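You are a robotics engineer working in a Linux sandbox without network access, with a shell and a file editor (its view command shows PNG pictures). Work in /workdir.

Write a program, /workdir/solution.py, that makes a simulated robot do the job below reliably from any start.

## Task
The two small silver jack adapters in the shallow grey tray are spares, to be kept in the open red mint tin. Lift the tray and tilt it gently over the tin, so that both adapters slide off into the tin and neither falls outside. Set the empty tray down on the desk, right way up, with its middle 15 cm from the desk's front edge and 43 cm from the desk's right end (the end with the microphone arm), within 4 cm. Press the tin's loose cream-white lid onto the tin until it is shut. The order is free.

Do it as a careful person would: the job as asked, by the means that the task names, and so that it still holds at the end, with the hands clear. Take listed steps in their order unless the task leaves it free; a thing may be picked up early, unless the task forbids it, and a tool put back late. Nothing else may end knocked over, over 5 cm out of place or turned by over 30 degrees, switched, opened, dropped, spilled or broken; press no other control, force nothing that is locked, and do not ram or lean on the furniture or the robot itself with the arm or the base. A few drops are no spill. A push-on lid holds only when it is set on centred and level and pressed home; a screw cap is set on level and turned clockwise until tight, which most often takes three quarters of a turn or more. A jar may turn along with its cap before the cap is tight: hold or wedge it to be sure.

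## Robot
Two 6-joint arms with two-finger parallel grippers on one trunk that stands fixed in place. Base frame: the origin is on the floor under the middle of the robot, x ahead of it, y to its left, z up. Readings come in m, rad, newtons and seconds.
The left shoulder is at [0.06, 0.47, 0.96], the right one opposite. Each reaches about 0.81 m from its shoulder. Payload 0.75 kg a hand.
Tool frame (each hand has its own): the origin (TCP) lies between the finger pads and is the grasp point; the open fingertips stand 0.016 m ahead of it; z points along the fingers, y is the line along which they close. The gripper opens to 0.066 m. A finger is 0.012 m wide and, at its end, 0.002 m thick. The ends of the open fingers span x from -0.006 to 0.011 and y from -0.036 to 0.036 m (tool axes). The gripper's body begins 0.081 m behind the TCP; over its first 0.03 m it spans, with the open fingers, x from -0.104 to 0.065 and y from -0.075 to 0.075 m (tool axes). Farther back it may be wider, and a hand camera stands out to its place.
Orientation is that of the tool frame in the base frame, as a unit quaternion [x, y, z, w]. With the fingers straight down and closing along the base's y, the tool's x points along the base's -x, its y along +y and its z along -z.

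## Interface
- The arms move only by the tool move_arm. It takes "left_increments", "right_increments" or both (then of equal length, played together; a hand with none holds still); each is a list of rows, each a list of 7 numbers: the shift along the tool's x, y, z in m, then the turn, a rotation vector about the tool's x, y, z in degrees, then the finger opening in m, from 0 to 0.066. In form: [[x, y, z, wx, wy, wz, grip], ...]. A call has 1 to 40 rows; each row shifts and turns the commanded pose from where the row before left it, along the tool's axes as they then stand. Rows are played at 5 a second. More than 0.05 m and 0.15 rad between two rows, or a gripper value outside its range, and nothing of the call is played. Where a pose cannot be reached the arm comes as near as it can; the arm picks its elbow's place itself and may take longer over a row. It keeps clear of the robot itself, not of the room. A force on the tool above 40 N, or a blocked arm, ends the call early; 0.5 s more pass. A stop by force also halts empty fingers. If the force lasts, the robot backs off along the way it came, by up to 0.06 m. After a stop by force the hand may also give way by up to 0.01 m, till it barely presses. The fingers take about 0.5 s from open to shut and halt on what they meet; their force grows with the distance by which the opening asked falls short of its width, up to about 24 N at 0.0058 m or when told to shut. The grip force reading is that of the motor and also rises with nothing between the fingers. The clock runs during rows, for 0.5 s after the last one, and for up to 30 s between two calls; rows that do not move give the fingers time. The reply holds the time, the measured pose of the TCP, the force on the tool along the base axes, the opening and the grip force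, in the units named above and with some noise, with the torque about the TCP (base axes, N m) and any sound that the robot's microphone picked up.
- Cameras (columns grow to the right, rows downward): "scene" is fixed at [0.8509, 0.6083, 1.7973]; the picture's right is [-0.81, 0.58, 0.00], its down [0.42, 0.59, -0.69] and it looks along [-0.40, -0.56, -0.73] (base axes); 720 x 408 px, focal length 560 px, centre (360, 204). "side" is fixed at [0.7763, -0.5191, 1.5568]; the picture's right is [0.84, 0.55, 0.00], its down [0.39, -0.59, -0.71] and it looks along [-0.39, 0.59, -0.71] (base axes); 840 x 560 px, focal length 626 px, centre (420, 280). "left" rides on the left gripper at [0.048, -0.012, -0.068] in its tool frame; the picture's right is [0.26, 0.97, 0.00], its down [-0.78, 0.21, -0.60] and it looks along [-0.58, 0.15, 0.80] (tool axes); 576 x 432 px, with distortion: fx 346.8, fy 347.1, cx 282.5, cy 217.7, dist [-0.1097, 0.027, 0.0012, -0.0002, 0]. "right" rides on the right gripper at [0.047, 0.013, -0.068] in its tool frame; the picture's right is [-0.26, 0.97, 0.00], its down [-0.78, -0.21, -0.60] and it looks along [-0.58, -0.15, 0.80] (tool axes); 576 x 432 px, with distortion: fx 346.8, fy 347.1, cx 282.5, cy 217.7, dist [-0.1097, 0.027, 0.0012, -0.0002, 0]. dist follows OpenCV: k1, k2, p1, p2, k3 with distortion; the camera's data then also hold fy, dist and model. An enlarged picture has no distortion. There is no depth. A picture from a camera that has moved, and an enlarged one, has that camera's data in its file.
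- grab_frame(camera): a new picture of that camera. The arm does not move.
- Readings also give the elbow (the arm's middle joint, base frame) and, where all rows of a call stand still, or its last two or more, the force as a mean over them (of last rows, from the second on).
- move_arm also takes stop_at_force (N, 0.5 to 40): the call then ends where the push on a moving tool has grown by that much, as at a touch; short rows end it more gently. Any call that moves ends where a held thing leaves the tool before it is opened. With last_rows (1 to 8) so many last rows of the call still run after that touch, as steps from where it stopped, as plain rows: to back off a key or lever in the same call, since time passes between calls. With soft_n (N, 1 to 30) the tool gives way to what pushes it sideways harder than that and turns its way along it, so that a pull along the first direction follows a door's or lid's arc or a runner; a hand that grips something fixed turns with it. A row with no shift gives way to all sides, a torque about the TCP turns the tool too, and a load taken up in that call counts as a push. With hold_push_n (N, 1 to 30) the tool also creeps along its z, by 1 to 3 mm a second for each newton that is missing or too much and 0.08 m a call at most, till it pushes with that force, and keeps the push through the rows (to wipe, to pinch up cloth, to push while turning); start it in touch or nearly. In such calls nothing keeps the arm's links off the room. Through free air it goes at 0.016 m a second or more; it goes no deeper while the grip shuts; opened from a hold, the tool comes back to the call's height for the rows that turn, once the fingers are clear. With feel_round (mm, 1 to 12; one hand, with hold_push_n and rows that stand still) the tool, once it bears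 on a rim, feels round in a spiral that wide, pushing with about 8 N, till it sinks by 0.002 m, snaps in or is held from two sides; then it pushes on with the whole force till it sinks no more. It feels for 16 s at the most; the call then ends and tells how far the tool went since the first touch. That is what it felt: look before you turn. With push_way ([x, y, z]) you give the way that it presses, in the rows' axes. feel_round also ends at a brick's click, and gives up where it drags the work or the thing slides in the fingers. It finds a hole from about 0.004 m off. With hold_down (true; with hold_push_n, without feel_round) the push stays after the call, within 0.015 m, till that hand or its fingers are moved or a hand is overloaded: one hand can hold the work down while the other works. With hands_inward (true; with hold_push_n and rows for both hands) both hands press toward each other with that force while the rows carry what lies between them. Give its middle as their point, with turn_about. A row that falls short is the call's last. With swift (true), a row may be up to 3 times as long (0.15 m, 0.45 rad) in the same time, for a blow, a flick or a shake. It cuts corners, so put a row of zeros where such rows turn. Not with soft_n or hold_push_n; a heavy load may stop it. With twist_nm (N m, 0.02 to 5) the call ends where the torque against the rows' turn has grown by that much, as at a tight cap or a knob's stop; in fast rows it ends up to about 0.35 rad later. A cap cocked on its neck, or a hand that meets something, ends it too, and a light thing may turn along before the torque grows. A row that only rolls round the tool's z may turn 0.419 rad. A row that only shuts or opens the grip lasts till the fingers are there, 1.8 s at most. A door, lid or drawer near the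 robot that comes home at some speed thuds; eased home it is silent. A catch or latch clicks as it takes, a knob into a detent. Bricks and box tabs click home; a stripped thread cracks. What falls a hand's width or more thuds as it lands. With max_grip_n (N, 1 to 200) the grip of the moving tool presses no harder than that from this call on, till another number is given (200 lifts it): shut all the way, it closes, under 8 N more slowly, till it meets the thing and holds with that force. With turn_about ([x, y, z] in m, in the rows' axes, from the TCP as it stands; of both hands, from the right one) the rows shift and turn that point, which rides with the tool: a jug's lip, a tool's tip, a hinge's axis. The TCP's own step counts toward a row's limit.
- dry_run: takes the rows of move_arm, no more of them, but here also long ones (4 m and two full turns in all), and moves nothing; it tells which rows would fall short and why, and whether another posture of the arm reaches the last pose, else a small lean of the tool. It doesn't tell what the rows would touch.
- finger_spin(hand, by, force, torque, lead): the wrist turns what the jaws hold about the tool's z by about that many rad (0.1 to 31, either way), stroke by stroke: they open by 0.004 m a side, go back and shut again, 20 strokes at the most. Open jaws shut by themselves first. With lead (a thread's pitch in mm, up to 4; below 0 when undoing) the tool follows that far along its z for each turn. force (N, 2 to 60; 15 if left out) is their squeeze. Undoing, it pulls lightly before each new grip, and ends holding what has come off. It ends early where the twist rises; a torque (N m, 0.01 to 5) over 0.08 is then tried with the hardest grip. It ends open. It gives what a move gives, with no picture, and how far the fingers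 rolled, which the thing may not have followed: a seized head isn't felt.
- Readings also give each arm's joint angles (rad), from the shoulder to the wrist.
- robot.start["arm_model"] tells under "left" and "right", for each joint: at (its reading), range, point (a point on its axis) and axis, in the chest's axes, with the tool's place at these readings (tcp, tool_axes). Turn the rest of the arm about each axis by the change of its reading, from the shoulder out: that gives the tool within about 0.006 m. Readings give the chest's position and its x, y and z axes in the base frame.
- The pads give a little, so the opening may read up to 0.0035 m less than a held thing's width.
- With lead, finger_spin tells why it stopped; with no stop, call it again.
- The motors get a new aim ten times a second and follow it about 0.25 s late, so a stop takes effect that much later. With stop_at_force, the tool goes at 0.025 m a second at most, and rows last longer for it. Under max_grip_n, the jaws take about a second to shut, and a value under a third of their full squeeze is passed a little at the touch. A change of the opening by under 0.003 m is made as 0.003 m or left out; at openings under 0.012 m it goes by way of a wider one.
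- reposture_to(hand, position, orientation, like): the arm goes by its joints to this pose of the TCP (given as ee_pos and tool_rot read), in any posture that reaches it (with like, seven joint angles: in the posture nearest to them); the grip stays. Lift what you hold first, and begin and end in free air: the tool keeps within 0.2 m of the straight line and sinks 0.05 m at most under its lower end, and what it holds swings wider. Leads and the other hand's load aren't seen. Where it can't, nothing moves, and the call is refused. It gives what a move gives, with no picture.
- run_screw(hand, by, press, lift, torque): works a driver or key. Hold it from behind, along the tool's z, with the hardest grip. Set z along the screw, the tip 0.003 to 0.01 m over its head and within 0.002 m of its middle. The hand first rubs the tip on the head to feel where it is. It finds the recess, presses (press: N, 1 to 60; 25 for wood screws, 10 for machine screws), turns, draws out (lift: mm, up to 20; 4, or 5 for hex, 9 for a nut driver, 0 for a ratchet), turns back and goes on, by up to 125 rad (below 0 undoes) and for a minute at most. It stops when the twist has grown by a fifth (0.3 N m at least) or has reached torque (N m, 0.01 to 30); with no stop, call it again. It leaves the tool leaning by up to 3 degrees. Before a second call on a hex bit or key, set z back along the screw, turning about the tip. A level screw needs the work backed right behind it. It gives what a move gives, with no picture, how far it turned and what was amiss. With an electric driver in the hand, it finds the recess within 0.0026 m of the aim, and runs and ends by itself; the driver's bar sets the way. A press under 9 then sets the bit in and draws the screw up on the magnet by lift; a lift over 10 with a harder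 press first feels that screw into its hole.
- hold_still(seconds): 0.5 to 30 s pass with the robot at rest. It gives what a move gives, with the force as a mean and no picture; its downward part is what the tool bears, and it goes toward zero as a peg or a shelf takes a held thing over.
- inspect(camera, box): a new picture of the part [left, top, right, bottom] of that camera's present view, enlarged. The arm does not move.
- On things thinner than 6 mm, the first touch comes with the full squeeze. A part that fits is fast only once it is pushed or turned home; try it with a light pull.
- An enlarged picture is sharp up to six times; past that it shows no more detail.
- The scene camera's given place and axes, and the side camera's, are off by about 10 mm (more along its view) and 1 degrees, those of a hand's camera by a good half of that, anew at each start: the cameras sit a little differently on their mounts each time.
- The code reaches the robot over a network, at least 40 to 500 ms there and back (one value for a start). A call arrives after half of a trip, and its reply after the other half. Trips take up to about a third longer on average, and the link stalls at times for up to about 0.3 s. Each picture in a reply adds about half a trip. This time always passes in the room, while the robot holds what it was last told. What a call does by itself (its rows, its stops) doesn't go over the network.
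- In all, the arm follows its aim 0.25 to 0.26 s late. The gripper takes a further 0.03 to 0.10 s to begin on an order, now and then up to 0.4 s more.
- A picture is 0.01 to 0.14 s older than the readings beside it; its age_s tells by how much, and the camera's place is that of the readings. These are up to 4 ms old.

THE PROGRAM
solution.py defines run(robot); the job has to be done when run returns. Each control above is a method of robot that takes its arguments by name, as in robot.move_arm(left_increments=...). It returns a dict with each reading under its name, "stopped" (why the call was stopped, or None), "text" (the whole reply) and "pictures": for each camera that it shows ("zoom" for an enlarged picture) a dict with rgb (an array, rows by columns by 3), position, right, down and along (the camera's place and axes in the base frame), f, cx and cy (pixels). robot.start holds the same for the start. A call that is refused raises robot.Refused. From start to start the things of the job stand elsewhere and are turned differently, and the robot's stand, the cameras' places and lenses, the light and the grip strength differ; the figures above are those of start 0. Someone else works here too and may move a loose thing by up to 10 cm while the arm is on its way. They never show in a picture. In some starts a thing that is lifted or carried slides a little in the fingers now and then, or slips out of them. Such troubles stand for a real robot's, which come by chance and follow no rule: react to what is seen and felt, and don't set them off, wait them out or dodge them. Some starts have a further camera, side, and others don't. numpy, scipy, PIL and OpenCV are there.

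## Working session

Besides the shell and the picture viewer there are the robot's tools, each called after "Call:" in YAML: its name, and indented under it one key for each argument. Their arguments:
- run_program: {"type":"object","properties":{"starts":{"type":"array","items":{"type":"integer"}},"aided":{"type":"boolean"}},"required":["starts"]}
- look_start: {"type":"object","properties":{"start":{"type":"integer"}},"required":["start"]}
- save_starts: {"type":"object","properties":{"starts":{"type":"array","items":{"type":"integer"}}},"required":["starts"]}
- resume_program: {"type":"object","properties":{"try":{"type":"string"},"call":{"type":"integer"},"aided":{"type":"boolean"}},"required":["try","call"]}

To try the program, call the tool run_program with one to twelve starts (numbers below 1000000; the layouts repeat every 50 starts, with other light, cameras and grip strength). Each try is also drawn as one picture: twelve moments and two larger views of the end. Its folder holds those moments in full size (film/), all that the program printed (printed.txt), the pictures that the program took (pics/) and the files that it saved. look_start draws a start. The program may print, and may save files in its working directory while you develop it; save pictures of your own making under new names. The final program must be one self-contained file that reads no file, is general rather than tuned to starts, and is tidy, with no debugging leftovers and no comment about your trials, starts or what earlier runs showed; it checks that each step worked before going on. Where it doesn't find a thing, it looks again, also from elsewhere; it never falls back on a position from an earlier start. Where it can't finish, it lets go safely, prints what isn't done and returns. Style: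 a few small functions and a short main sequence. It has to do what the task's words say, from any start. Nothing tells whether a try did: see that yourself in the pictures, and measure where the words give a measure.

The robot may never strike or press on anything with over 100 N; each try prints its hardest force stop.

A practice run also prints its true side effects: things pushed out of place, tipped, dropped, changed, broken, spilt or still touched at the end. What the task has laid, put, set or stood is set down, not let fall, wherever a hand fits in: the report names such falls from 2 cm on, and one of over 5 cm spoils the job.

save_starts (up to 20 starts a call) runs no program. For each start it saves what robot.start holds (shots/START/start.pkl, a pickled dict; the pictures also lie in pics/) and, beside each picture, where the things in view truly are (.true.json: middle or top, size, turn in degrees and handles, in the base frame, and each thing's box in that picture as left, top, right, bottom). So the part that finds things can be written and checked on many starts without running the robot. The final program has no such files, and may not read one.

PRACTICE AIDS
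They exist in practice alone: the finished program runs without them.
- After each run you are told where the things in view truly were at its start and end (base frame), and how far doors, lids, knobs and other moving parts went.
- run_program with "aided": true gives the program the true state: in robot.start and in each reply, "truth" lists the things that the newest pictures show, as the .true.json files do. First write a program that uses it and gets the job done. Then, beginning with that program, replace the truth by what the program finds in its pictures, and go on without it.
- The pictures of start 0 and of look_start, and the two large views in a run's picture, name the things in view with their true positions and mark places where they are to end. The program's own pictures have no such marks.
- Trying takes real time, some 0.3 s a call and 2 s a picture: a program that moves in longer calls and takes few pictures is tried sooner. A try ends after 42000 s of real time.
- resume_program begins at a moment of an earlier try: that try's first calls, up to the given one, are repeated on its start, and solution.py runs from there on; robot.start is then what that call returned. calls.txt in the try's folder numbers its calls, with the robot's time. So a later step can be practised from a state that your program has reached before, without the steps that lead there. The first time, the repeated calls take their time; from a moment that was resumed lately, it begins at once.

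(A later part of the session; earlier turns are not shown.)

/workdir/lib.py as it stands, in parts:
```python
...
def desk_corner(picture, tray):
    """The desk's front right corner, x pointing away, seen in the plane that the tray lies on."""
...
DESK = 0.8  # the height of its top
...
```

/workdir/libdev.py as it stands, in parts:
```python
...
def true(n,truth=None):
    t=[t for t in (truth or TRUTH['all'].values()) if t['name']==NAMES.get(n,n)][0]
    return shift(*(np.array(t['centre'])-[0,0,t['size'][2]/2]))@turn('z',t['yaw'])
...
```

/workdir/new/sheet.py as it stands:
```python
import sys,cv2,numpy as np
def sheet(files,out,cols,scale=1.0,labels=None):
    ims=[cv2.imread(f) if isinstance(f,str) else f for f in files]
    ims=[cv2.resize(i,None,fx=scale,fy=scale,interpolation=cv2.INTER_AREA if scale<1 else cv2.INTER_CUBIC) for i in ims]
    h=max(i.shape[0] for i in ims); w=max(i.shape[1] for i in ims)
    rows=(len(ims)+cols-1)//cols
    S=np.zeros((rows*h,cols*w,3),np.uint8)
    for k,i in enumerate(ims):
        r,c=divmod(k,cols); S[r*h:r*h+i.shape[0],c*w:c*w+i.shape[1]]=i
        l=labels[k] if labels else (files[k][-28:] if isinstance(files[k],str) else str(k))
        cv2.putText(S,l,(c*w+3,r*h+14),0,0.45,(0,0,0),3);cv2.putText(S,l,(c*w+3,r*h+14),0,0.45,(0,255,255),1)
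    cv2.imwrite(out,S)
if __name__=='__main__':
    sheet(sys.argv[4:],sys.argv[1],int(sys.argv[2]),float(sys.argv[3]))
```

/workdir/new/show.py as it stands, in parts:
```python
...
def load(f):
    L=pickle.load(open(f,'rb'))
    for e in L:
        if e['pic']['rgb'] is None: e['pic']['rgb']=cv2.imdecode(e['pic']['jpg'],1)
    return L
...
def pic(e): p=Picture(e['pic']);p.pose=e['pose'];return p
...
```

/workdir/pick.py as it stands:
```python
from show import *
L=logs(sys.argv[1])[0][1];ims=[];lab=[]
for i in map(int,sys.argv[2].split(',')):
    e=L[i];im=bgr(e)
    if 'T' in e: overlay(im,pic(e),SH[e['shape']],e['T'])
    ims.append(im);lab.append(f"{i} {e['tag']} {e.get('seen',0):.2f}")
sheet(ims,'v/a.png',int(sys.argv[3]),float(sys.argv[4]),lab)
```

Call:
run_program:
  starts: [32,35,50,52,53,55,56,57,59,62,63,65]
  aided: true

```text
start 32: the program ran to its end; ended at 538 s after 364 calls; force stops 0; side effects: none; picture: runs/048_start32/film.png
truly, at the start (base frame, m): badge blank tray middle [0.5, -0.13, 0.807], turned -90.0 degrees; mint tin middle [0.406, 0.085, 0.835], turned 125.0 degrees; jack adapter middle [0.5, -0.146, 0.809], turned -90.0 degrees; jack adapter middle [0.509, -0.121, 0.809], turned -90.0 degrees; studio desk top [0.52, 0.04, 0.8], turned -90.0 degrees; microphone boom middle [0.522, -0.286, 1.223], turned to 45.0 degrees (shut -5.0, open 45.0); mint tin lid middle [0.5, 0.15, 0.806], turned -90.0 degrees
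truly, at the end (base frame, m): badge blank tray middle [0.493, -0.228, 0.807], turned -114.0 degrees; mint tin middle [0.397, 0.086, 0.835], turned 126.0 degrees; jack adapter middle [0.388, 0.075, 0.808], turned 134.0 degrees; jack adapter middle [0.378, 0.092, 0.827], turned 34.0 degrees; studio desk top [0.52, 0.04, 0.8], turned -90.0 degrees; mint tin lid middle [0.397, 0.086, 0.876], turned -55.0 degrees; headphones middle [0.521, 0.394, 0.842], turned -70.0 degrees; microphone arm middle [0.394, -0.579, 0.965], turned to -20.0 degrees (shut -20.0, open 80.0); computer mouse middle [0.44, -0.43, 0.679], turned -98.0 degrees; microphone boom middle [0.522, -0.286, 1.223], turned to 45.0 degrees (shut -5.0, open 45.0); right arrow key middle [0.367, -0.041, 0.678], slid to -0.0 (shut 0.0, open 0.002); down arrow key middle [0.367, -0.022, 0.678], slid to -0.0 (shut 0.0, open 0.002); right alt key middle [0.367, 0.084, 0.678], slid to -0.0 (shut 0.0, open 0.002); headphone lead middle [0.496, 0.573, 0.808]; computer keyboard middle [0.409, 0.12, 0.667], turned -90.0 degrees; left arrow key middle [0.367, -0.002, 0.678], slid to -0.0 (shut 0.0, open 0.002)
truly, parts that move: microphone boom turns from -5 (shut) to 45 (open) degrees: 45 at the start, 45 to 45 on the way, 45 at the end; microphone arm turns from -20 (shut) to 80 (open) degrees: -20 at the start, -20 to -20 on the way, -20 at the end; function key slides from 0 (shut) to 2 (open) mm: -0 at the start, -0 to -0 on the way, -0 at the end; space bar slides from 0 (shut) to 2 (open) mm: -0 at the start, -0 to -0 on the way, -0 at the end; left alt key slides from 0 (shut) to 2 (open) mm: -0 at the start, -0 to -0 on the way, -0 at the end; left control key slides from 0 (shut) to 2 (open) mm: -0 at the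 start, -0 to -0 on the way, -0 at the end; right alt key slides from 0 (shut) to 2 (open) mm: -0 at the start, -0 to -0 on the way, -0 at the end; right control key slides from 0 (shut) to 2 (open) mm: -0 at the start, -0 to -0 on the way, -0 at the end
The job is done.

start 35: the program ran to its end; ended at 427 s after 316 calls; force stops 0; side effects: none; picture: runs/048_start35/film.png
truly, at the start (base frame, m): badge blank tray middle [0.5, -0.18, 0.807], turned -90.0 degrees; mint tin middle [0.412, 0.052, 0.835], turned -95.0 degrees; jack adapter middle [0.5, -0.196, 0.809], turned -90.0 degrees; jack adapter middle [0.509, -0.171, 0.809], turned -90.0 degrees; studio desk top [0.52, -0.01, 0.8], turned -90.0 degrees; microphone boom middle [0.522, -0.336, 1.223], turned to 45.0 degrees (shut -5.0, open 45.0); mint tin lid middle [0.5, 0.1, 0.806], turned -90.0 degrees; headphones middle [0.521, 0.345, 0.842], turned -70.0 degrees
truly, at the end (base frame, m): badge blank tray middle [0.469, -0.305, 0.807], turned -119.0 degrees; mint tin middle [0.408, 0.049, 0.835], turned -94.0 degrees; jack adapter middle [0.404, 0.051, 0.808], turned 75.0 degrees; jack adapter middle [0.417, 0.043, 0.808], turned 73.0 degrees; studio desk top [0.52, -0.01, 0.8], turned -90.0 degrees; headphones middle [0.521, 0.345, 0.842], turned -70.0 degrees; mint tin lid middle [0.408, 0.049, 0.876], turned -93.0 degrees; right arrow key middle [0.367, -0.091, 0.678], slid to -0.0 (shut 0.0, open 0.002); down arrow key middle [0.367, -0.072, 0.678], slid to -0.0 (shut 0.0, open 0.002); microphone arm middle [0.395, -0.629, 0.965], turned to -20.0 degrees (shut -20.0, open 80.0); up arrow key middle [0.387, -0.072, 0.678], slid to -0.0 (shut 0.0, open 0.002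); headphone lead middle [0.495, 0.523, 0.808]; left arrow key middle [0.367, -0.052, 0.678], slid to -0.0 (shut 0.0, open 0.002); microphone boom middle [0.522, -0.336, 1.223], turned to 45.0 degrees (shut -5.0, open 45.0); space bar middle [0.367, 0.11, 0.678], slid to -0.0 (shut 0.0, open 0.002); computer mouse middle [0.44, -0.48, 0.679], turned -98.0 degrees
truly, parts that move: microphone boom turns from -5 (shut) to 45 (open) degrees: 45 at the start, 45 to 45 on the way, 45 at the end; left alt key slides from 0 (shut) to 2 (open) mm: -0 at the start, -0 to -0 on the way, -0 at the end; function key slides from 0 (shut) to 2 (open) mm: -0 at the start, -0 to -0 on the way, -0 at the end; left control key slides from 0 (shut) to 2 (open) mm: -0 at the start, -0 to -0 on the way, -0 at the end; space bar slides from 0 (shut) to 2 (open) mm: -0 at the start, -0 to -0 on the way, -0 at the end; m key slides from 0 (shut) to 2 (open) mm: -0 at the start, -0 to -0 on the way, -0 at the end; comma key slides from 0 (shut) to 2 (open) mm: -0 at the start, -0 to -0 on the way, -0 at the end; full stop key slides from 0 (shut) to 2 (open) mm: -0 at the start, -0 to -0 on the way, -0 at the end
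The job is done.

start 50: the program ran to its end; ended at 476 s after 360 calls; force stops 0; side effects: none; picture: runs/048_start50/film.png
truly, at the start (base frame, m): badge blank tray middle [0.5, -0.18, 0.807], turned -90.0 degrees; mint tin middle [0.623, 0.044, 0.835], turned 93.0 degrees; jack adapter middle [0.5, -0.196, 0.809], turned -90.0 degrees; jack adapter middle [0.509, -0.171, 0.809], turned -90.0 degrees; studio desk top [0.52, -0.01, 0.8], turned -90.0 degrees; microphone boom middle [0.522, -0.336, 1.223], turned to 45.0 degrees (shut -5.0, open 45.0); mint tin lid middle [0.5, 0.1, 0.806], turned -90.0 degrees; headphones middle [0.521, 0.345, 0.842], turned -70.0 degrees
truly, at the end (base frame, m): badge blank tray middle [0.481, -0.288, 0.807], turned -110.0 degrees; mint tin middle [0.571, -0.003, 0.835], turned 80.0 degrees; jack adapter middle [0.577, 0.002, 0.813], turned 105.0 degrees; jack adapter middle [0.564, 0.001, 0.808], turned 76.0 degrees; studio desk top [0.52, -0.01, 0.8], turned -90.0 degrees; headphones middle [0.521, 0.345, 0.842], turned -70.0 degrees; right arrow key middle [0.367, -0.091, 0.678], slid to -0.0 (shut 0.0, open 0.002); down arrow key middle [0.367, -0.072, 0.678], slid to -0.0 (shut 0.0, open 0.002); microphone arm middle [0.395, -0.629, 0.965], turned to -20.0 degrees (shut -20.0, open 80.0); up arrow key middle [0.387, -0.072, 0.678], slid to -0.0 (shut 0.0, open 0.002); microphone boom middle [0.522, -0.336, 1.223], turned to 45.0 degrees (shut -5.0, open 45.0); headphone lead middle [0.495, 0.523, 0.808]; computer mouse middle [0.44, -0.48, 0.679], turned -98.0 degrees; enter key middle [0.412, -0.013, 0.678], slid to -0.0 (shut 0.0, open 0.002)
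truly, parts that move: microphone boom turns from -5 (shut) to 45 (open) degrees: 45 at the start, 45 to 45 on the way, 45 at the end; right arrow key slides from 0 (shut) to 2 (open) mm: -0 at the start, -0 to -0 on the way, -0 at the end; left alt key slides from 0 (shut) to 2 (open) mm: -0 at the start, -0 to -0 on the way, -0 at the end; function key slides from 0 (shut) to 2 (open) mm: -0 at the start, -0 to -0 on the way, -0 at the end; left control key slides from 0 (shut) to 2 (open) mm: -0 at the start, -0 to -0 on the way, -0 at the end; space bar slides from 0 (shut) to 2 (open) mm: -0 at the start, -0 to -0 on the way, -0 at the end; right alt key slides from 0 (shut) to 2 (open) mm: -0 at the start, -0 to -0 on the way, -0 at the end; slash key slides from 0 (shut) to 2 (open) mm: -0 at the start, -0 to -0 on the way, -0 at the end
Trouble: the tin is not seen where it should be.
The job is done.

start 52: the program ran to its end; ended at 430 s after 309 calls; force stops 0; side effects: none; picture: runs/048_start52/film.png
truly, at the start (base frame, m): badge blank tray middle [0.4, -0.18, 0.807], turned -90.0 degrees; mint tin middle [0.509, 0.019, 0.835], turned 78.0 degrees; jack adapter middle [0.4, -0.196, 0.809], turned -90.0 degrees; jack adapter middle [0.409, -0.171, 0.809], turned -90.0 degrees; studio desk top [0.42, -0.01, 0.8], turned -90.0 degrees; microphone boom middle [0.422, -0.336, 1.223], turned to 45.0 degrees (shut -5.0, open 45.0); mint tin lid middle [0.4, 0.1, 0.806], turned -90.0 degrees; headphones middle [0.421, 0.344, 0.842], turned -70.0 degrees; gate pedal footswitch middle [0.566, -0.192, 0.847], slid to -0.0 (shut 0.0, open 0.004); chorus pedal footswitch middle [0.596, -0.117, 0.847], slid to -0.0 (shut 0.0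, open 0.004); pick box lid middle [0.62, -0.035, 0.849], turned -78.0 degrees
truly, at the end (base frame, m): badge blank tray middle [0.381, -0.285, 0.807], turned -113.0 degrees; mint tin middle [0.427, -0.02, 0.835], turned 84.0 degrees; jack adapter middle [0.409, -0.024, 0.808], turned 86.0 degrees; jack adapter middle [0.425, -0.023, 0.808], turned 88.0 degrees; studio desk top [0.42, -0.01, 0.8], turned -90.0 degrees; headphones middle [0.421, 0.344, 0.842], turned -70.0 degrees; microphone boom middle [0.422, -0.336, 1.223], turned to 45.0 degrees (shut -5.0, open 45.0); headphone lead middle [0.396, 0.523, 0.808]; mint tin lid middle [0.427, -0.02, 0.876], turned -95.0 degrees; left control key middle [0.267, 0.236, 0.678], slid to -0.0 (shut 0.0, open 0.002); right arrow key middle [0.267, -0.091, 0.678], slid to -0.0 (shut 0.0, open 0.002); microphone arm middle [0.294, -0.629, 0.965], turned to -20.0 degrees (shut -20.0, open 80.0); left alt key middle [0.267, 0.207, 0.678], slid to -0.0 (shut 0.0, open 0.002); function key middle [0.267, 0.182, 0.678], slid to -0.0 (shut 0.0, open 0.002); down arrow key middle [0.267, -0.072, 0.678], slid to -0.0 (shut 0.0, open 0.002); left arrow key middle [0.267, -0.052, 0.678], slid to -0.0 (shut 0.0, open 0.002)
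truly, parts that move: microphone boom turns from -5 (shut) to 45 (open) degrees: 45 at the start, 45 to 45 on the way, 45 at the end; gate pedal footswitch slides from 0 (shut) to 4 (open) mm: -0 at the start, -0 to -0 on the way, -0 at the end; chorus pedal footswitch slides from 0 (shut) to 4 (open) mm: -0 at the start, -0 to -0 on the way, -0 at the end; microphone arm turns from -20 (shut) to 80 (open) degrees: -20 at the start, -20 to -20 on the way, -20 at the end; monitor controller mono switch turns from 0 (shut) to 38 (open) degrees: -0 at the start, -0 to -0 on the way, -0 at the end; left alt key slides from 0 (shut) to 2 (open) mm: -0 at the start, -0 to -0 on the way, -0 at the end; function key slides from 0 (shut) to 2 (open) mm: -0 at the start, -0 to -0 on the way, -0 at the end; left control key slides from 0 (shut) to 2 (open) mm: -0 at the start, -0 to -0 on the way, -0 at the end
Trouble: the tin is not seen where it should be.
The job is done.

start 53: the program ran to its end; ended at 467 s after 342 calls; force stops 0; side effects: none; picture: runs/048_start53/film.png
truly, at the start (base frame, m): badge blank tray middle [0.45, -0.13, 0.807], turned -90.0 degrees; mint tin middle [0.351, 0.049, 0.835], turned 151.0 degrees; jack adapter middle [0.45, -0.146, 0.809], turned -90.0 degrees; jack adapter middle [0.459, -0.121, 0.809], turned -90.0 degrees; studio desk top [0.47, 0.04, 0.8], turned -90.0 degrees; microphone boom middle [0.472, -0.286, 1.223], turned to 45.0 degrees (shut -5.0, open 45.0); mint tin lid middle [0.45, 0.15, 0.806], turned -90.0 degrees; headphones middle [0.471, 0.395, 0.842], turned -70.0 degrees
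truly, at the end (base frame, m): badge blank tray middle [0.438, -0.249, 0.807], turned -113.0 degrees; mint tin middle [0.357, 0.049, 0.835], turned 150.0 degrees; jack adapter middle [0.36, 0.058, 0.808], turned 139.0 degrees; jack adapter middle [0.358, 0.043, 0.808], turned 143.0 degrees; studio desk top [0.47, 0.04, 0.8], turned -90.0 degrees; headphones middle [0.471, 0.395, 0.842], turned -70.0 degrees; mint tin lid middle [0.357, 0.048, 0.876], turned -30.0 degrees; microphone arm middle [0.345, -0.579, 0.965], turned to -20.0 degrees (shut -20.0, open 80.0); microphone boom middle [0.472, -0.286, 1.223], turned to 45.0 degrees (shut -5.0, open 45.0); computer mouse middle [0.39, -0.43, 0.679], turned -98.0 degrees; space bar middle [0.317, 0.16, 0.678], slid to -0.0 (shut 0.0, open 0.002); right arrow key middle [0.317, -0.041, 0.678], slid to -0.0 (shut 0.0, open 0.002); headphone lead middle [0.445, 0.573, 0.808]; down arrow key middle [0.317, -0.022, 0.678], slid to -0.0 (shut 0.0, open 0.002); up arrow key middle [0.337, -0.022, 0.678], slid to -0.0 (shut 0.0, open 0.002); right alt key middle [0.317, 0.084, 0.678], slid to -0.0 (shut 0.0, open 0.002)
truly, parts that move: microphone boom turns from -5 (shut) to 45 (open) degrees: 45 at the start, 45 to 45 on the way, 45 at the end; microphone arm turns from -20 (shut) to 80 (open) degrees: -20 at the start, -20 to -20 on the way, -20 at the end; right control key slides from 0 (shut) to 2 (open) mm: -0 at the start, -0 to -0 on the way, -0 at the end; right shift key slides from 0 (shut) to 2 (open) mm: -0 at the start, -0 to -0 on the way, -0 at the end; right arrow key slides from 0 (shut) to 2 (open) mm: -0 at the start, -0 to -0 on the way, -0 at the end; down arrow key slides from 0 (shut) to 2 (open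) mm: -0 at the start, -0 to -0 on the way, -0 at the end; function key slides from 0 (shut) to 2 (open) mm: -0 at the start, -0 to -0 on the way, -0 at the end; v key slides from 0 (shut) to 2 (open) mm: -0 at the start, -0 to -0 on the way, -0 at the end
The job is done.

start 55: the program ran to its end; ended at 409 s after 323 calls; force stops 0; side effects: none; picture: runs/048_start55/film.png
truly, at the start (base frame, m): badge blank tray middle [0.5, -0.18, 0.807], turned -90.0 degrees; mint tin middle [0.564, -0.014, 0.835], turned 71.0 degrees; jack adapter middle [0.5, -0.196, 0.809], turned -90.0 degrees; jack adapter middle [0.509, -0.171, 0.809], turned -90.0 degrees; studio desk top [0.52, -0.01, 0.8], turned -90.0 degrees; microphone boom middle [0.522, -0.336, 1.223], turned to 45.0 degrees (shut -5.0, open 45.0); mint tin lid middle [0.5, 0.1, 0.806], turned -90.0 degrees; headphones middle [0.521, 0.344, 0.842], turned -70.0 degrees
truly, at the end (base frame, m): badge blank tray middle [0.491, -0.293, 0.807], turned -112.0 degrees; mint tin middle [0.565, -0.014, 0.835], turned 71.0 degrees; jack adapter middle [0.549, -0.012, 0.808], turned 78.0 degrees; jack adapter middle [0.572, -0.011, 0.808], turned -122.0 degrees; studio desk top [0.52, -0.01, 0.8], turned -90.0 degrees; headphones middle [0.521, 0.344, 0.842], turned -70.0 degrees; right arrow key middle [0.367, -0.091, 0.678], slid to -0.0 (shut 0.0, open 0.002); down arrow key middle [0.367, -0.072, 0.678], slid to -0.0 (shut 0.0, open 0.002); microphone arm middle [0.394, -0.629, 0.965], turned to -20.0 degrees (shut -20.0, open 80.0); up arrow key middle [0.387, -0.072, 0.678], slid to -0.0 (shut 0.0, open 0.002); microphone boom middle [0.522, -0.336, 1.223], turned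 to 45.0 degrees (shut -5.0, open 45.0); left arrow key middle [0.367, -0.052, 0.678], slid to -0.0 (shut 0.0, open 0.002); headphone lead middle [0.496, 0.523, 0.808]; computer mouse middle [0.44, -0.48, 0.679], turned -98.0 degrees; right shift key middle [0.391, -0.006, 0.678], slid to -0.0 (shut 0.0, open 0.002); enter key middle [0.412, -0.013, 0.678], slid to -0.0 (shut 0.0, open 0.002)
truly, parts that move: microphone boom turns from -5 (shut) to 45 (open) degrees: 45 at the start, 45 to 45 on the way, 45 at the end; left alt key slides from 0 (shut) to 2 (open) mm: -0 at the start, -0 to -0 on the way, -0 at the end; function key slides from 0 (shut) to 2 (open) mm: -0 at the start, -0 to -0 on the way, -0 at the end; left control key slides from 0 (shut) to 2 (open) mm: -0 at the start, -0 to -0 on the way, -0 at the end; space bar slides from 0 (shut) to 2 (open) mm: -0 at the start, -0 to -0 on the way, -0 at the end; comma key slides from 0 (shut) to 2 (open) mm: -0 at the start, -0 to -0 on the way, -0 at the end; full stop key slides from 0 (shut) to 2 (open) mm: -0 at the start, -0 to -0 on the way, -0 at the end; right alt key slides from 0 (shut) to 2 (open) mm: -0 at the start, -0 to -0 on the way, -0 at the end
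The job is done.

start 56: the program ran to its end; ended at 387 s after 326 calls; force stops 0; side effects: none; picture: runs/048_start56/film.png
truly, at the start (base frame, m): badge blank tray middle [0.45, -0.18, 0.807], turned -90.0 degrees; mint tin middle [0.587, -0.015, 0.835], turned 37.0 degrees; jack adapter middle [0.45, -0.196, 0.809], turned -90.0 degrees; jack adapter middle [0.459, -0.171, 0.809], turned -90.0 degrees; studio desk top [0.47, -0.01, 0.8], turned -90.0 degrees; microphone boom middle [0.472, -0.336, 1.223], turned to 45.0 degrees (shut -5.0, open 45.0); mint tin lid middle [0.45, 0.1, 0.806], turned -90.0 degrees; headphones middle [0.471, 0.345, 0.842], turned -70.0 degrees; gate pedal footswitch middle [0.616, -0.192, 0.847], slid to -0.0 (shut 0.0, open 0.004); chorus pedal footswitch middle [0.646, -0.117, 0.847], slid to -0.0 (shut 0.0, open 0.004); preamp power switch middle [0.682, -0.29, 0.911], turned to 38.0 degrees (shut 0.0, open 38.0)
truly, at the end (base frame, m): badge blank tray middle [0.448, -0.298, 0.807], turned -112.0 degrees; mint tin middle [0.582, -0.015, 0.835], turned 34.0 degrees; jack adapter middle [0.578, -0.005, 0.808], turned 39.0 degrees; jack adapter middle [0.584, -0.015, 0.808], turned 39.0 degrees; studio desk top [0.47, -0.01, 0.8], turned -90.0 degrees; headphones middle [0.471, 0.345, 0.842], turned -70.0 degrees; right arrow key middle [0.317, -0.091, 0.678], slid to -0.0 (shut 0.0, open 0.002); microphone boom middle [0.472, -0.336, 1.223], turned to 45.0 degrees (shut -5.0, open 45.0); down arrow key middle [0.317, -0.072, 0.678], slid to -0.0 (shut 0.0, open 0.002); up arrow key middle [0.337, -0.072, 0.678], slid to -0.0 (shut 0.0, open 0.002); microphone arm middle [0.345, -0.629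, 0.965], turned to -20.0 degrees (shut -20.0, open 80.0); left arrow key middle [0.317, -0.052, 0.678], slid to -0.0 (shut 0.0, open 0.002); headphone lead middle [0.445, 0.523, 0.808]; right shift key middle [0.341, -0.006, 0.678], slid to -0.0 (shut 0.0, open 0.002); gate pedal footswitch middle [0.616, -0.192, 0.847], slid to -0.0 (shut 0.0, open 0.004); computer keyboard middle [0.359, 0.07, 0.667], turned -90.0 degrees
truly, parts that move: microphone boom turns from -5 (shut) to 45 (open) degrees: 45 at the start, 45 to 45 on the way, 45 at the end; gate pedal footswitch slides from 0 (shut) to 4 (open) mm: -0 at the start, -0 to -0 on the way, -0 at the end; chorus pedal footswitch slides from 0 (shut) to 4 (open) mm: -0 at the start, -0 to -0 on the way, -0 at the end; preamp power switch turns from 0 (shut) to 38 (open) degrees: 38 at the start, 38 to 38 on the way, 38 at the end; right arrow key slides from 0 (shut) to 2 (open) mm: -0 at the start, -0 to -0 on the way, -0 at the end; down arrow key slides from 0 (shut) to 2 (open) mm: -0 at the start, -0 to -0 on the way, -0 at the end; left arrow key slides from 0 (shut) to 2 (open) mm: -0 at the start, -0 to -0 on the way, -0 at the end; left alt key slides from 0 (shut) to 2 (open) mm: -0 at the start, -0 to -0 on the way, -0 at the end
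The job is done.

start 57: the program ran to its end; ended at 490 s after 364 calls; force stops 0; side effects: none; picture: runs/048_start57/film.png
truly, at the start (base frame, m): badge blank tray middle [0.4, -0.13, 0.807], turned -90.0 degrees; mint tin middle [0.519, 0.095, 0.835], turned 56.0 degrees; jack adapter middle [0.4, -0.146, 0.809], turned -90.0 degrees; jack adapter middle [0.409, -0.121, 0.809], turned -90.0 degrees; studio desk top [0.42, 0.04, 0.8], turned -90.0 degrees; microphone boom middle [0.422, -0.286, 1.223], turned to 45.0 degrees (shut -5.0, open 45.0); mint tin lid middle [0.4, 0.15, 0.806], turned -90.0 degrees; gate pedal footswitch middle [0.566, -0.142, 0.847], slid to -0.0 (shut 0.0, open 0.004); chorus pedal footswitch middle [0.596, -0.067, 0.847], slid to -0.0 (shut 0.0, open 0.004); headphones middle [0.421, 0.395, 0.842], turned -70.0 degrees; preamp power switch middle [0.632, -0.239, 0.911], turned to 38.0 degrees (shut 0.0, open 38.0)
truly, at the end (base frame, m): badge blank tray middle [0.38, -0.235, 0.807], turned -113.0 degrees; mint tin middle [0.519, 0.097, 0.835], turned 53.0 degrees; jack adapter middle [0.508, 0.102, 0.808], turned -132.0 degrees; jack adapter middle [0.526, 0.086, 0.808], turned 52.0 degrees; studio desk top [0.42, 0.04, 0.8], turned -90.0 degrees; headphones middle [0.421, 0.395, 0.842], turned -70.0 degrees; microphone arm middle [0.295, -0.579, 0.965], turned to -20.0 degrees (shut -20.0, open 80.0); microphone boom middle [0.422, -0.286, 1.223], turned to 45.0 degrees (shut -5.0, open 45.0); space bar middle [0.267, 0.16, 0.678], slid to -0.0 (shut 0.0, open 0.002); mint tin lid middle [0.519, 0.097, 0.876], turned -121.0 degrees; right arrow key middle [0.267, -0.041, 0.678], slid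 to -0.0 (shut 0.0, open 0.002); headphone lead middle [0.395, 0.573, 0.808]; gate pedal footswitch middle [0.566, -0.142, 0.847], slid to -0.0 (shut 0.0, open 0.004); down arrow key middle [0.267, -0.022, 0.678], slid to -0.0 (shut 0.0, open 0.002); computer keyboard middle [0.309, 0.12, 0.667], turned -90.0 degrees; left arrow key middle [0.267, -0.002, 0.678], slid to -0.0 (shut 0.0, open 0.002)
truly, parts that move: microphone boom turns from -5 (shut) to 45 (open) degrees: 45 at the start, 45 to 45 on the way, 45 at the end; gate pedal footswitch slides from 0 (shut) to 4 (open) mm: -0 at the start, -0 to -0 on the way, -0 at the end; chorus pedal footswitch slides from 0 (shut) to 4 (open) mm: -0 at the start, -0 to -0 on the way, -0 at the end; preamp power switch turns from 0 (shut) to 38 (open) degrees: 38 at the start, 38 to 38 on the way, 38 at the end; microphone arm turns from -20 (shut) to 80 (open) degrees: -20 at the start, -20 to -20 on the way, -20 at the end; monitor controller mono switch turns from 0 (shut) to 38 (open) degrees: -0 at the start, -0 to -0 on the way, -0 at the end; function key slides from 0 (shut) to 2 (open) mm: -0 at the start, -0 to -0 on the way, -0 at the end; space bar slides from 0 (shut) to 2 (open) mm: -0 at the start, -0 to -0 on the way, -0 at the end
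Trouble: the adapters are not both seen in the tin.
All steps are done, but the adapters could not both be made out in the tin.

start 59: the program ran to its end; ended at 448 s after 372 calls; force stops 0; side effects: none; picture: runs/048_start59/film.png
truly, at the start (base frame, m): badge blank tray middle [0.5, -0.18, 0.807], turned -90.0 degrees; mint tin middle [0.574, 0.057, 0.835], turned 99.0 degrees; jack adapter middle [0.5, -0.196, 0.809], turned -90.0 degrees; jack adapter middle [0.509, -0.171, 0.809], turned -90.0 degrees; studio desk top [0.52, -0.01, 0.8], turned -90.0 degrees; microphone boom middle [0.522, -0.336, 1.223], turned to 45.0 degrees (shut -5.0, open 45.0); mint tin lid middle [0.5, 0.1, 0.806], turned -90.0 degrees; headphones middle [0.521, 0.345, 0.842], turned -70.0 degrees
truly, at the end (base frame, m): badge blank tray middle [0.473, -0.301, 0.807], turned -118.0 degrees; mint tin middle [0.581, 0.063, 0.835], turned 99.0 degrees; jack adapter middle [0.568, 0.064, 0.808], turned 100.0 degrees; jack adapter middle [0.584, 0.061, 0.808], turned -94.0 degrees; studio desk top [0.52, -0.01, 0.8], turned -90.0 degrees; headphones middle [0.521, 0.345, 0.842], turned -70.0 degrees; right arrow key middle [0.367, -0.091, 0.678], slid to -0.0 (shut 0.0, open 0.002); microphone arm middle [0.395, -0.629, 0.965], turned to -20.0 degrees (shut -20.0, open 80.0); down arrow key middle [0.367, -0.072, 0.678], slid to -0.0 (shut 0.0, open 0.002); headphone lead middle [0.495, 0.523, 0.808]; microphone boom middle [0.522, -0.336, 1.223], turned to 45.0 degrees (shut -5.0, open 45.0); up arrow key middle [0.387, -0.072, 0.678], slid to -0.0 (shut 0.0, open 0.002); left arrow key middle [0.367, -0.052, 0.678], slid to -0.0 (shut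 0.0, open 0.002); computer mouse middle [0.44, -0.48, 0.679], turned -98.0 degrees; mint tin lid middle [0.581, 0.063, 0.876], turned -81.0 degrees; right shift key middle [0.391, -0.006, 0.678], slid to -0.0 (shut 0.0, open 0.002)
truly, parts that move: microphone boom turns from -5 (shut) to 45 (open) degrees: 45 at the start, 45 to 45 on the way, 45 at the end; left alt key slides from 0 (shut) to 2 (open) mm: -0 at the start, -0 to -0 on the way, -0 at the end; function key slides from 0 (shut) to 2 (open) mm: -0 at the start, -0 to -0 on the way, -0 at the end; left control key slides from 0 (shut) to 2 (open) mm: -0 at the start, -0 to -0 on the way, -0 at the end; space bar slides from 0 (shut) to 2 (open) mm: -0 at the start, -0 to -0 on the way, -0 at the end; m key slides from 0 (shut) to 2 (open) mm: -0 at the start, -0 to -0 on the way, -0 at the end; comma key slides from 0 (shut) to 2 (open) mm: -0 at the start, -0 to -0 on the way, -0 at the end; full stop key slides from 0 (shut) to 2 (open) mm: -0 at the start, -0 to -0 on the way, -0 at the end
Trouble: the right arm has stopped in row 9 (right hand): the held thing left the tool; the commanded pose is now the measured one.
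The job is done.

start 62: the program ran to its end; ended at 1537 s after 725 calls; force stops 0; side effects: none; picture: runs/048_start62/film.png
truly, at the start (base frame, m): badge blank tray middle [0.45, -0.08, 0.807], turned -90.0 degrees; mint tin middle [0.467, 0.052, 0.835], turned -28.0 degrees; jack adapter middle [0.45, -0.096, 0.809], turned -90.0 degrees; jack adapter middle [0.459, -0.071, 0.809], turned -90.0 degrees; studio desk top [0.47, 0.09, 0.8], turned -90.0 degrees; microphone boom middle [0.472, -0.236, 1.223], turned to 45.0 degrees (shut -5.0, open 45.0); mint tin lid middle [0.45, 0.2, 0.806], turned -90.0 degrees; gate pedal footswitch middle [0.616, -0.092, 0.847], slid to -0.0 (shut 0.0, open 0.004)
truly, at the end (base frame, m): badge blank tray middle [0.45, -0.08, 0.807], turned -90.0 degrees; mint tin middle [0.467, 0.052, 0.835], turned -28.0 degrees; jack adapter middle [0.45, -0.096, 0.809], turned -90.0 degrees; jack adapter middle [0.459, -0.071, 0.809], turned -90.0 degrees; studio desk top [0.47, 0.09, 0.8], turned -90.0 degrees; microphone arm middle [0.345, -0.529, 0.965], turned to -20.0 degrees (shut -20.0, open 80.0); headphones middle [0.471, 0.445, 0.842], turned -70.0 degrees; mint tin lid middle [0.45, 0.2, 0.806], turned -90.0 degrees; microphone boom middle [0.472, -0.236, 1.223], turned to 45.0 degrees (shut -5.0, open 45.0); computer mouse middle [0.39, -0.38, 0.679], turned -98.0 degrees; computer keyboard middle [0.359, 0.17, 0.667], turned -90.0 degrees; vocal microphone lead middle [0.498, -0.558, 0.824]; headphone lead middle [0.445, 0.623, 0.808]
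truly, parts that move: microphone boom turns from -5 (shut) to 45 (open) degrees: 45 at the start, 45 to 45 on the way, 45 at the end; gate pedal footswitch slides from 0 (shut) to 4 (open) mm: -0 at the start, -0 to -0 on the way, -0 at the end; microphone arm turns from -20 (shut) to 80 (open) degrees: -20 at the start, -20 to -20 on the way, -20 at the end; down arrow key slides from 0 (shut) to 2 (open) mm: -0 at the start, -0 to -0 on the way, -0 at the end; right arrow key slides from 0 (shut) to 2 (open) mm: -0 at the start, -0 to -0 on the way, -0 at the end; space bar slides from 0 (shut) to 2 (open) mm: -0 at the start, -0 to -0 on the way, -0 at the end; right alt key slides from 0 (shut) to 2 (open) mm: -0 at the start, -0 to -0 on the way, -0 at the end; function key slides from 0 (shut) to 2 (open) mm: -0 at the start, -0 to -0 on the way, -0 at the end
Trouble: the tray and the edges of the desk are not seen together.
Trouble: the tray and the edges of the desk are not seen together.
Trouble: the tray and the edges of the desk are not seen together.
Trouble: the tray and the edges of the desk are not seen together.
Trouble: the tray and the edges of the desk are not seen together.
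Trouble: the tray and the edges of the desk are not seen together.
Trouble: the tray and the edges of the desk are not seen together.
Trouble: the tray and the edges of the desk are not seen together.
Trouble: the tray and the edges of the desk are not seen together.
Trouble: the tray and the edges of the desk are not seen together.
Not done: finding the things, pouring the adapters into the tin, setting the tray down at its goal, shutting the tin, putting the tin back.

start 63: the program ran to its end; ended at 497 s after 318 calls; force stops 0; side effects: none; picture: runs/048_start63/film.png
truly, at the start (base frame, m): badge blank tray middle [0.5, -0.13, 0.807], turned -90.0 degrees; mint tin middle [0.54, 0.013, 0.835], turned 37.0 degrees; jack adapter middle [0.5, -0.146, 0.809], turned -90.0 degrees; jack adapter middle [0.509, -0.121, 0.809], turned -90.0 degrees; studio desk top [0.52, 0.04, 0.8], turned -90.0 degrees; microphone boom middle [0.522, -0.286, 1.223], turned to 45.0 degrees (shut -5.0, open 45.0); mint tin lid middle [0.5, 0.15, 0.806], turned -90.0 degrees
truly, at the end (base frame, m): badge blank tray middle [0.49, -0.251, 0.807], turned -114.0 degrees; mint tin middle [0.536, 0.017, 0.835], turned 37.0 degrees; jack adapter middle [0.522, 0.025, 0.808], turned 34.0 degrees; jack adapter middle [0.528, 0.017, 0.808], turned 37.0 degrees; studio desk top [0.52, 0.04, 0.8], turned -90.0 degrees; headphones middle [0.521, 0.395, 0.842], turned -70.0 degrees; microphone arm middle [0.395, -0.579, 0.965], turned to -20.0 degrees (shut -20.0, open 80.0); microphone boom middle [0.522, -0.286, 1.223], turned to 45.0 degrees (shut -5.0, open 45.0); computer mouse middle [0.44, -0.43, 0.679], turned -98.0 degrees; right arrow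 key middle [0.367, -0.041, 0.678], slid to -0.0 (shut 0.0, open 0.002); up arrow key middle [0.387, -0.022, 0.678], slid to -0.0 (shut 0.0, open 0.002); computer keyboard middle [0.409, 0.12, 0.667], turned -90.0 degrees; mint tin lid middle [0.536, 0.017, 0.876], turned -142.0 degrees; headphone lead middle [0.495, 0.573, 0.808]
truly, parts that move: microphone boom turns from -5 (shut) to 45 (open) degrees: 45 at the start, 45 to 45 on the way, 45 at the end; microphone arm turns from -20 (shut) to 80 (open) degrees: -20 at the start, -20 to -20 on the way, -20 at the end; function key slides from 0 (shut) to 2 (open) mm: -0 at the start, -0 to -0 on the way, -0 at the end; space bar slides from 0 (shut) to 2 (open) mm: -0 at the start, -0 to -0 on the way, -0 at the end; left alt key slides from 0 (shut) to 2 (open) mm: -0 at the start, -0 to -0 on the way, -0 at the end; left control key slides from 0 (shut) to 2 (open) mm: -0 at the start, -0 to -0 on the way, -0 at the end; right alt key slides from 0 (shut) to 2 (open) mm: -0 at the start, -0 to -0 on the way, -0 at the end; slash key slides from 0 (shut) to 2 (open) mm: -0 at the start, -0 to -0 on the way, -0 at the end
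The job is done.

start 65: the program ran to its end; ended at 459 s after 327 calls; force stops 0; side effects: none; picture: runs/048_start65/film.png
truly, at the start (base frame, m): badge blank tray middle [0.45, -0.08, 0.807], turned -90.0 degrees; mint tin middle [0.55, -0.004, 0.835], turned -3.0 degrees; jack adapter middle [0.45, -0.096, 0.809], turned -90.0 degrees; jack adapter middle [0.459, -0.071, 0.809], turned -90.0 degrees; studio desk top [0.47, 0.09, 0.8], turned -90.0 degrees; microphone boom middle [0.472, -0.236, 1.223], turned to 45.0 degrees (shut -5.0, open 45.0); mint tin lid middle [0.45, 0.2, 0.806], turned -90.0 degrees; gate pedal footswitch middle [0.616, -0.092, 0.847], slid to -0.0 (shut 0.0, open 0.004); microphone arm middle [0.345, -0.529, 0.965], turned to -20.0 degrees (shut -20.0, open 80.0)
truly, at the end (base frame, m): badge blank tray middle [0.44, -0.199, 0.807], turned -116.0 degrees; mint tin middle [0.542, -0.012, 0.835], turned -12.0 degrees; jack adapter middle [0.534, -0.027, 0.808], turned 168.0 degrees; jack adapter middle [0.545, -0.016, 0.808], turned 163.0 degrees; studio desk top [0.47, 0.09, 0.8], turned -90.0 degrees; microphone arm middle [0.345, -0.529, 0.965], turned to -20.0 degrees (shut -20.0, open 80.0); headphones middle [0.471, 0.445, 0.842], turned -70.0 degrees; computer mouse middle [0.39, -0.38, 0.679], turned -98.0 degrees; microphone boom middle [0.472, -0.236, 1.223], turned to 45.0 degrees (shut -5.0, open 45.0); computer keyboard middle [0.359, 0.17, 0.667], turned -90.0 degrees; vocal microphone lead middle [0.498, -0.558, 0.824]; mint tin lid middle [0.542, -0.012, 0.876], turned -13.0 degrees; headphone lead middle [0.445, 0.623, 0.808]
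truly, parts that move: microphone boom turns from -5 (shut) to 45 (open) degrees: 45 at the start, 45 to 45 on the way, 45 at the end; gate pedal footswitch slides from 0 (shut) to 4 (open) mm: -0 at the start, -0 to -0 on the way, -0 at the end; microphone arm turns from -20 (shut) to 80 (open) degrees: -20 at the start, -20 to -20 on the way, -20 at the end; space bar slides from 0 (shut) to 2 (open) mm: -0 at the start, -0 to -0 on the way, -0 at the end; b key slides from 0 (shut) to 2 (open) mm: -0 at the start, -0 to -0 on the way, -0 at the end; v key slides from 0 (shut) to 2 (open) mm: -0 at the start, -0 to -0 on the way, -0 at the end; right alt key slides from 0 (shut) to 2 (open) mm: -0 at the start, -0 to -0 on the way, -0 at the end; function key slides from 0 (shut) to 2 (open) mm: -0 at the start, -0 to -0 on the way, -0 at the end
The job is done.
```

```bash
cd /workdir; head -42 runs/048_start62/trace.txt | cut -c1-120; for s in 50 52; do echo == $s; grep -E "tin [01]\.|TROUBLE|took|STEP" runs/048_start$s/trace.txt | cut -c1-120 | head -10; done; grep rings runs/048_*/trace.txt | cut -c10- | tr '\n' ';'
```

```text
2 #0 cal 0.82 2,1,4
4 #1 cal 0.98 2,-1,5
7 #2 search tray 0.83 476,-62,815/-5,1,92 G -20,-5,15 E 25,18,15/2
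12 #3 view_desk tray 0.70 495,-63,805/-6,3,89 G -8,-4,5 E 44,17,5/-1
13 view_desk TROUBLE the tray is not seen at the height of the desk
17 #4 view_desk tray 0.70 495,-65,803/-6,3,89 G -7,-5,3 E 45,16,3/-1
18 view_desk TROUBLE the tray is not seen at the height of the desk
22 #5 view_desk tray 0.70 493,-62,806/-6,2,89 G -9,-6,6 E 43,18,6/-1
23 view_desk TROUBLE the tray is not seen at the height of the desk
27 #6 view_desk tray 0.70 492,-61,810/-6,2,90 G -14,-7,10 E 42,19,10/-0
28 view_desk TROUBLE the tray is not seen at the height of the desk
32 #7 view_desk tray 0.57 491,-63,809/-6,2,90 G -9,-6,9 E 40,18,9/-0
33 #8 view_desk tray 0.03 380,-143,806/-1,-1,103 G 9,-6,6 E -70,-64,6/13
34 #9 view_desk tray 0.17 369,-1,794/3,1,91 G -5,-5,-6 E -81,79,-6/1
35 #10 view_desk tray 0.57 483,-69,817/-4,1,91 G 7,-6,17 E 33,12,17/1
35 view_desk TROUBLE the tray is not seen standing near its place
39 #11 view_desk tray 0.70 495,-70,797/-6,4,88 G -1,-2,-3 E 45,10,-3/-2
40 view_desk TROUBLE the tray is not seen at the height of the desk
44 #12 view_desk tray 0.69 495,-64,805/-6,3,89 G -8,-4,5 E 44,17,5/-1
45 view_desk TROUBLE the tray is not seen at the height of the desk
49 #13 view_desk tray 0.70 495,-65,803/-6,3,89 G -7,-5,3 E 45,16,3/-1
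50 view_desk TROUBLE the tray is not seen at the height of the desk
54 #14 view_desk tray 0.70 493,-62,807/-6,2,90 G -10,-6,7 E 42,18,7/-0
55 view_desk TROUBLE the tray is not seen at the height of the desk
59 #15 view_desk tray 0.70 492,-60,810/-6,2,90 G -13,-7,10 E 42,20,10/-0
60 view_desk TROUBLE the tray is not seen at the height of the desk
64 #16 view_desk tray 0.58 491,-62,809/-6,2,90 G -9,-6,9 E 40,18,9/-0
65 view_desk TROUBLE the tray is not seen at the height of the desk
69 #17 view_desk tray 0.70 496,-69,797/-6,4,88 G -1,-1,-3 E 45,11,-3/-2
70 view_desk TROUBLE the tray is not seen at the height of the desk
73 #18 cal 0.83 -0,0,0
75 #19 cal 0.97 0,0,0
78 #20 search tray 0.83 475,-61,814/-4,1,92 G -21,-4,14 E 25,19,14/2
83 #21 view_desk tray 0.70 493,-62,804/-6,2,89 G -9,-4,4 E 42,18,4/-1
84 view_desk TROUBLE the tray is not seen at the height of the desk
88 #22 view_desk tray 0.70 493,-64,802/-6,3,89 G -6,-5,2 E 43,17,2/-1
89 view_desk TROUBLE the tray is not seen at the height of the desk
93 #23 view_desk tray 0.70 492,-61,806/-6,2,90 G -10,-6,6 E 41,19,6/-0
94 view_desk TROUBLE the tray is not seen at the height of the desk
98 #24 view_desk tray 0.69 491,-60,809/-6,2,90 G -14,-7,9 E 40,21,9/-0
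99 view_desk TROUBLE the tray is not seen at the height of the desk
103 #25 view_desk tray 0.58 489,-62,808/-6,2,90 G -7,-4,8 E 38,18,8/0
== 50
29 #10 search tin 0.87 620,40,780/1,-1,92 G 18,1,-20 E -2,-4,-20/-1
32 ==== STEP survey True [('tin', '623,44,800', 93), ('lid', '500,100,800', -90)]
54 took tray right lean 20 to 490,-295,800/0,0,65
76 #18 examine tin 0.85 626,42,794/0,1,93 G -9,4,-6 E 3,-2,-6/-0
78 #19 take tin 0.19 629,33,810/-0,-1,-87 G 2,-9,15 E 51,42,10/2
78 take TROUBLE the tin is not seen where it should be
88 #22 examine tin 0.81 579,-12,796/-1,-1,-89 G -11,0,-4 E 2,-2,-4/-0
91 #23 examine tin 0.91 580,-12,794/0,1,91 G -8,6,-6 E 2,-2,-6/-0
93 #24 take tin 0.58 581,-13,803/-0,-2,-89 G 1,-1,10 E 3,-3,3/0
99 took tin left lean 50 to 430,-0,800/0,0,-95
== 52
29 #10 search tin 0.93 491,27,770/-1,-1,-102 G 28,-3,-30 E -18,8,-30/0
32 ==== STEP survey True [('tin', '509,19,800', 78), ('lid', '400,100,800', -90)]
53 took tray right lean 20 to 393,-285,800/0,0,65
75 #18 examine tin 0.81 507,19,792/3,3,81 G -7,4,-8 E 0,1,-8/3
79 #19 examine tin 0.98 515,33,800/-3,-0,81 G -10,-13,-0 E 5,14,-0/3
81 #20 take tin 0.08 507,34,815/-2,-0,81 G -8,1,16 E 85,37,15/7
81 take TROUBLE the tin is not seen where it should be
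90 #23 examine tin 0.72 428,7,796/2,0,-103 G -3,-9,-4 E 5,10,-4/3
93 #24 examine tin 0.98 426,12,799/2,1,-102 G -14,-16,-1 E 3,14,-1/4
95 #25 take tin 0.80 426,7,797/-3,-0,77 G 0,-5,-2 E 3,10,-3/3
start32/trace.txt:224 #52 rings 4;start35/trace.txt:206 #50 rings 5;start50/trace.txt:239 #55 rings 7;start52/trace.txt:235 #54 rings 5;start53/trace.txt:209 #46 rings 6;start55/trace.txt:215 #48 rings 6;start56/trace.txt:215 #48 rings 4;start57/trace.txt:220 #48 rings 3;start57/trace.txt:224 #50 rings 3;start57/trace.txt:229 #52 rings 2;start57/trace.txt:261 #65 rings 3;start57/trace.txt:265 #67 rings 2;start57/trace.txt:270 #69 rings 2;start59/trace.txt:268 #56 rings 8;start63/trace.txt:208 #48 rings 3;start63/trace.txt:212 #50 rings 5;start65/trace.txt:227 #49 rings 5;
```

```bash
cd /workdir; cat > t103.py <<'E'
from show import *
import os
rows=[]
for d in sorted(glob.glob('runs/04[5-9]_start*')+glob.glob('runs/05*_start*'),reverse=True):
    if not os.path.exists(d+'/log.pkl'): continue
    L=pickle.load(open(d+'/log.pkl','rb'));k=0
    for i,e in enumerate(L):
        if e['tag']=='view_desk' and e['seen']>0.55 and k<6:
            k+=1
            P=e['pose'];r=(inv(e['T'])@P)[2,3]/(P[2,3]-DESK)
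            nx=L[i+1] if i+1<len(L) and L[i+1]['tag']=='desk' else None
            err=''
            if nx is not None and 'studio desk' in nx['truth']:
                nx['pic']['rgb']=cv2.imdecode(nx['pic']['jpg'],1)
                tr=true('tray',nx['truth'].values())[:2,3]-nx['truth']['studio desk']['top'][:2]+[.18,.72]
                try: err=(((inv(desk_corner(pic(nx),nx['T']))@nx['T'])[:2,3]-tr)*1000).round()
                except Trouble: err='none'
            rows.append((r,d[5:],i,e['seen'],err))
for r in sorted(rows,key=lambda r:r[0]):
    if r[0]<0.993 or r[0]>1.025 or (not isinstance(r[4],str) and norm(r[4])>14): print('%.3f'%r[0],r[1],r[2],'%.2f'%r[3],r[4])
print(len(rows),np.percentile([r[0] for r in rows],[10,50,90]))
E
python3 t103.py; python3 pick.py 048_start62 3,4,5,11 2 1.0
```

```text
0.986 045_start23 7 0.56 [-12. -30.]
0.996 045_start23 11 0.57 [-12. -24.]
1.027 046_start22 26 0.56 [4. 2.]
1.028 045_start22 26 0.67 [4. 4.]
1.029 046_start22 6 0.65 [4. 4.]
1.030 045_start22 7 0.67 [4. 6.]
1.043 048_start65 7 0.72 
1.049 048_start62 4 0.70 
1.050 048_start62 6 0.70 
1.050 048_start32 3 0.70 
1.051 048_start32 4 0.70 
1.051 048_start62 3 0.70 
1.053 048_start62 7 0.57 
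1.053 048_start62 5 0.70 
1.070 045_start21 7 0.55 
89 [1.0085 1.0118 1.0325]
```

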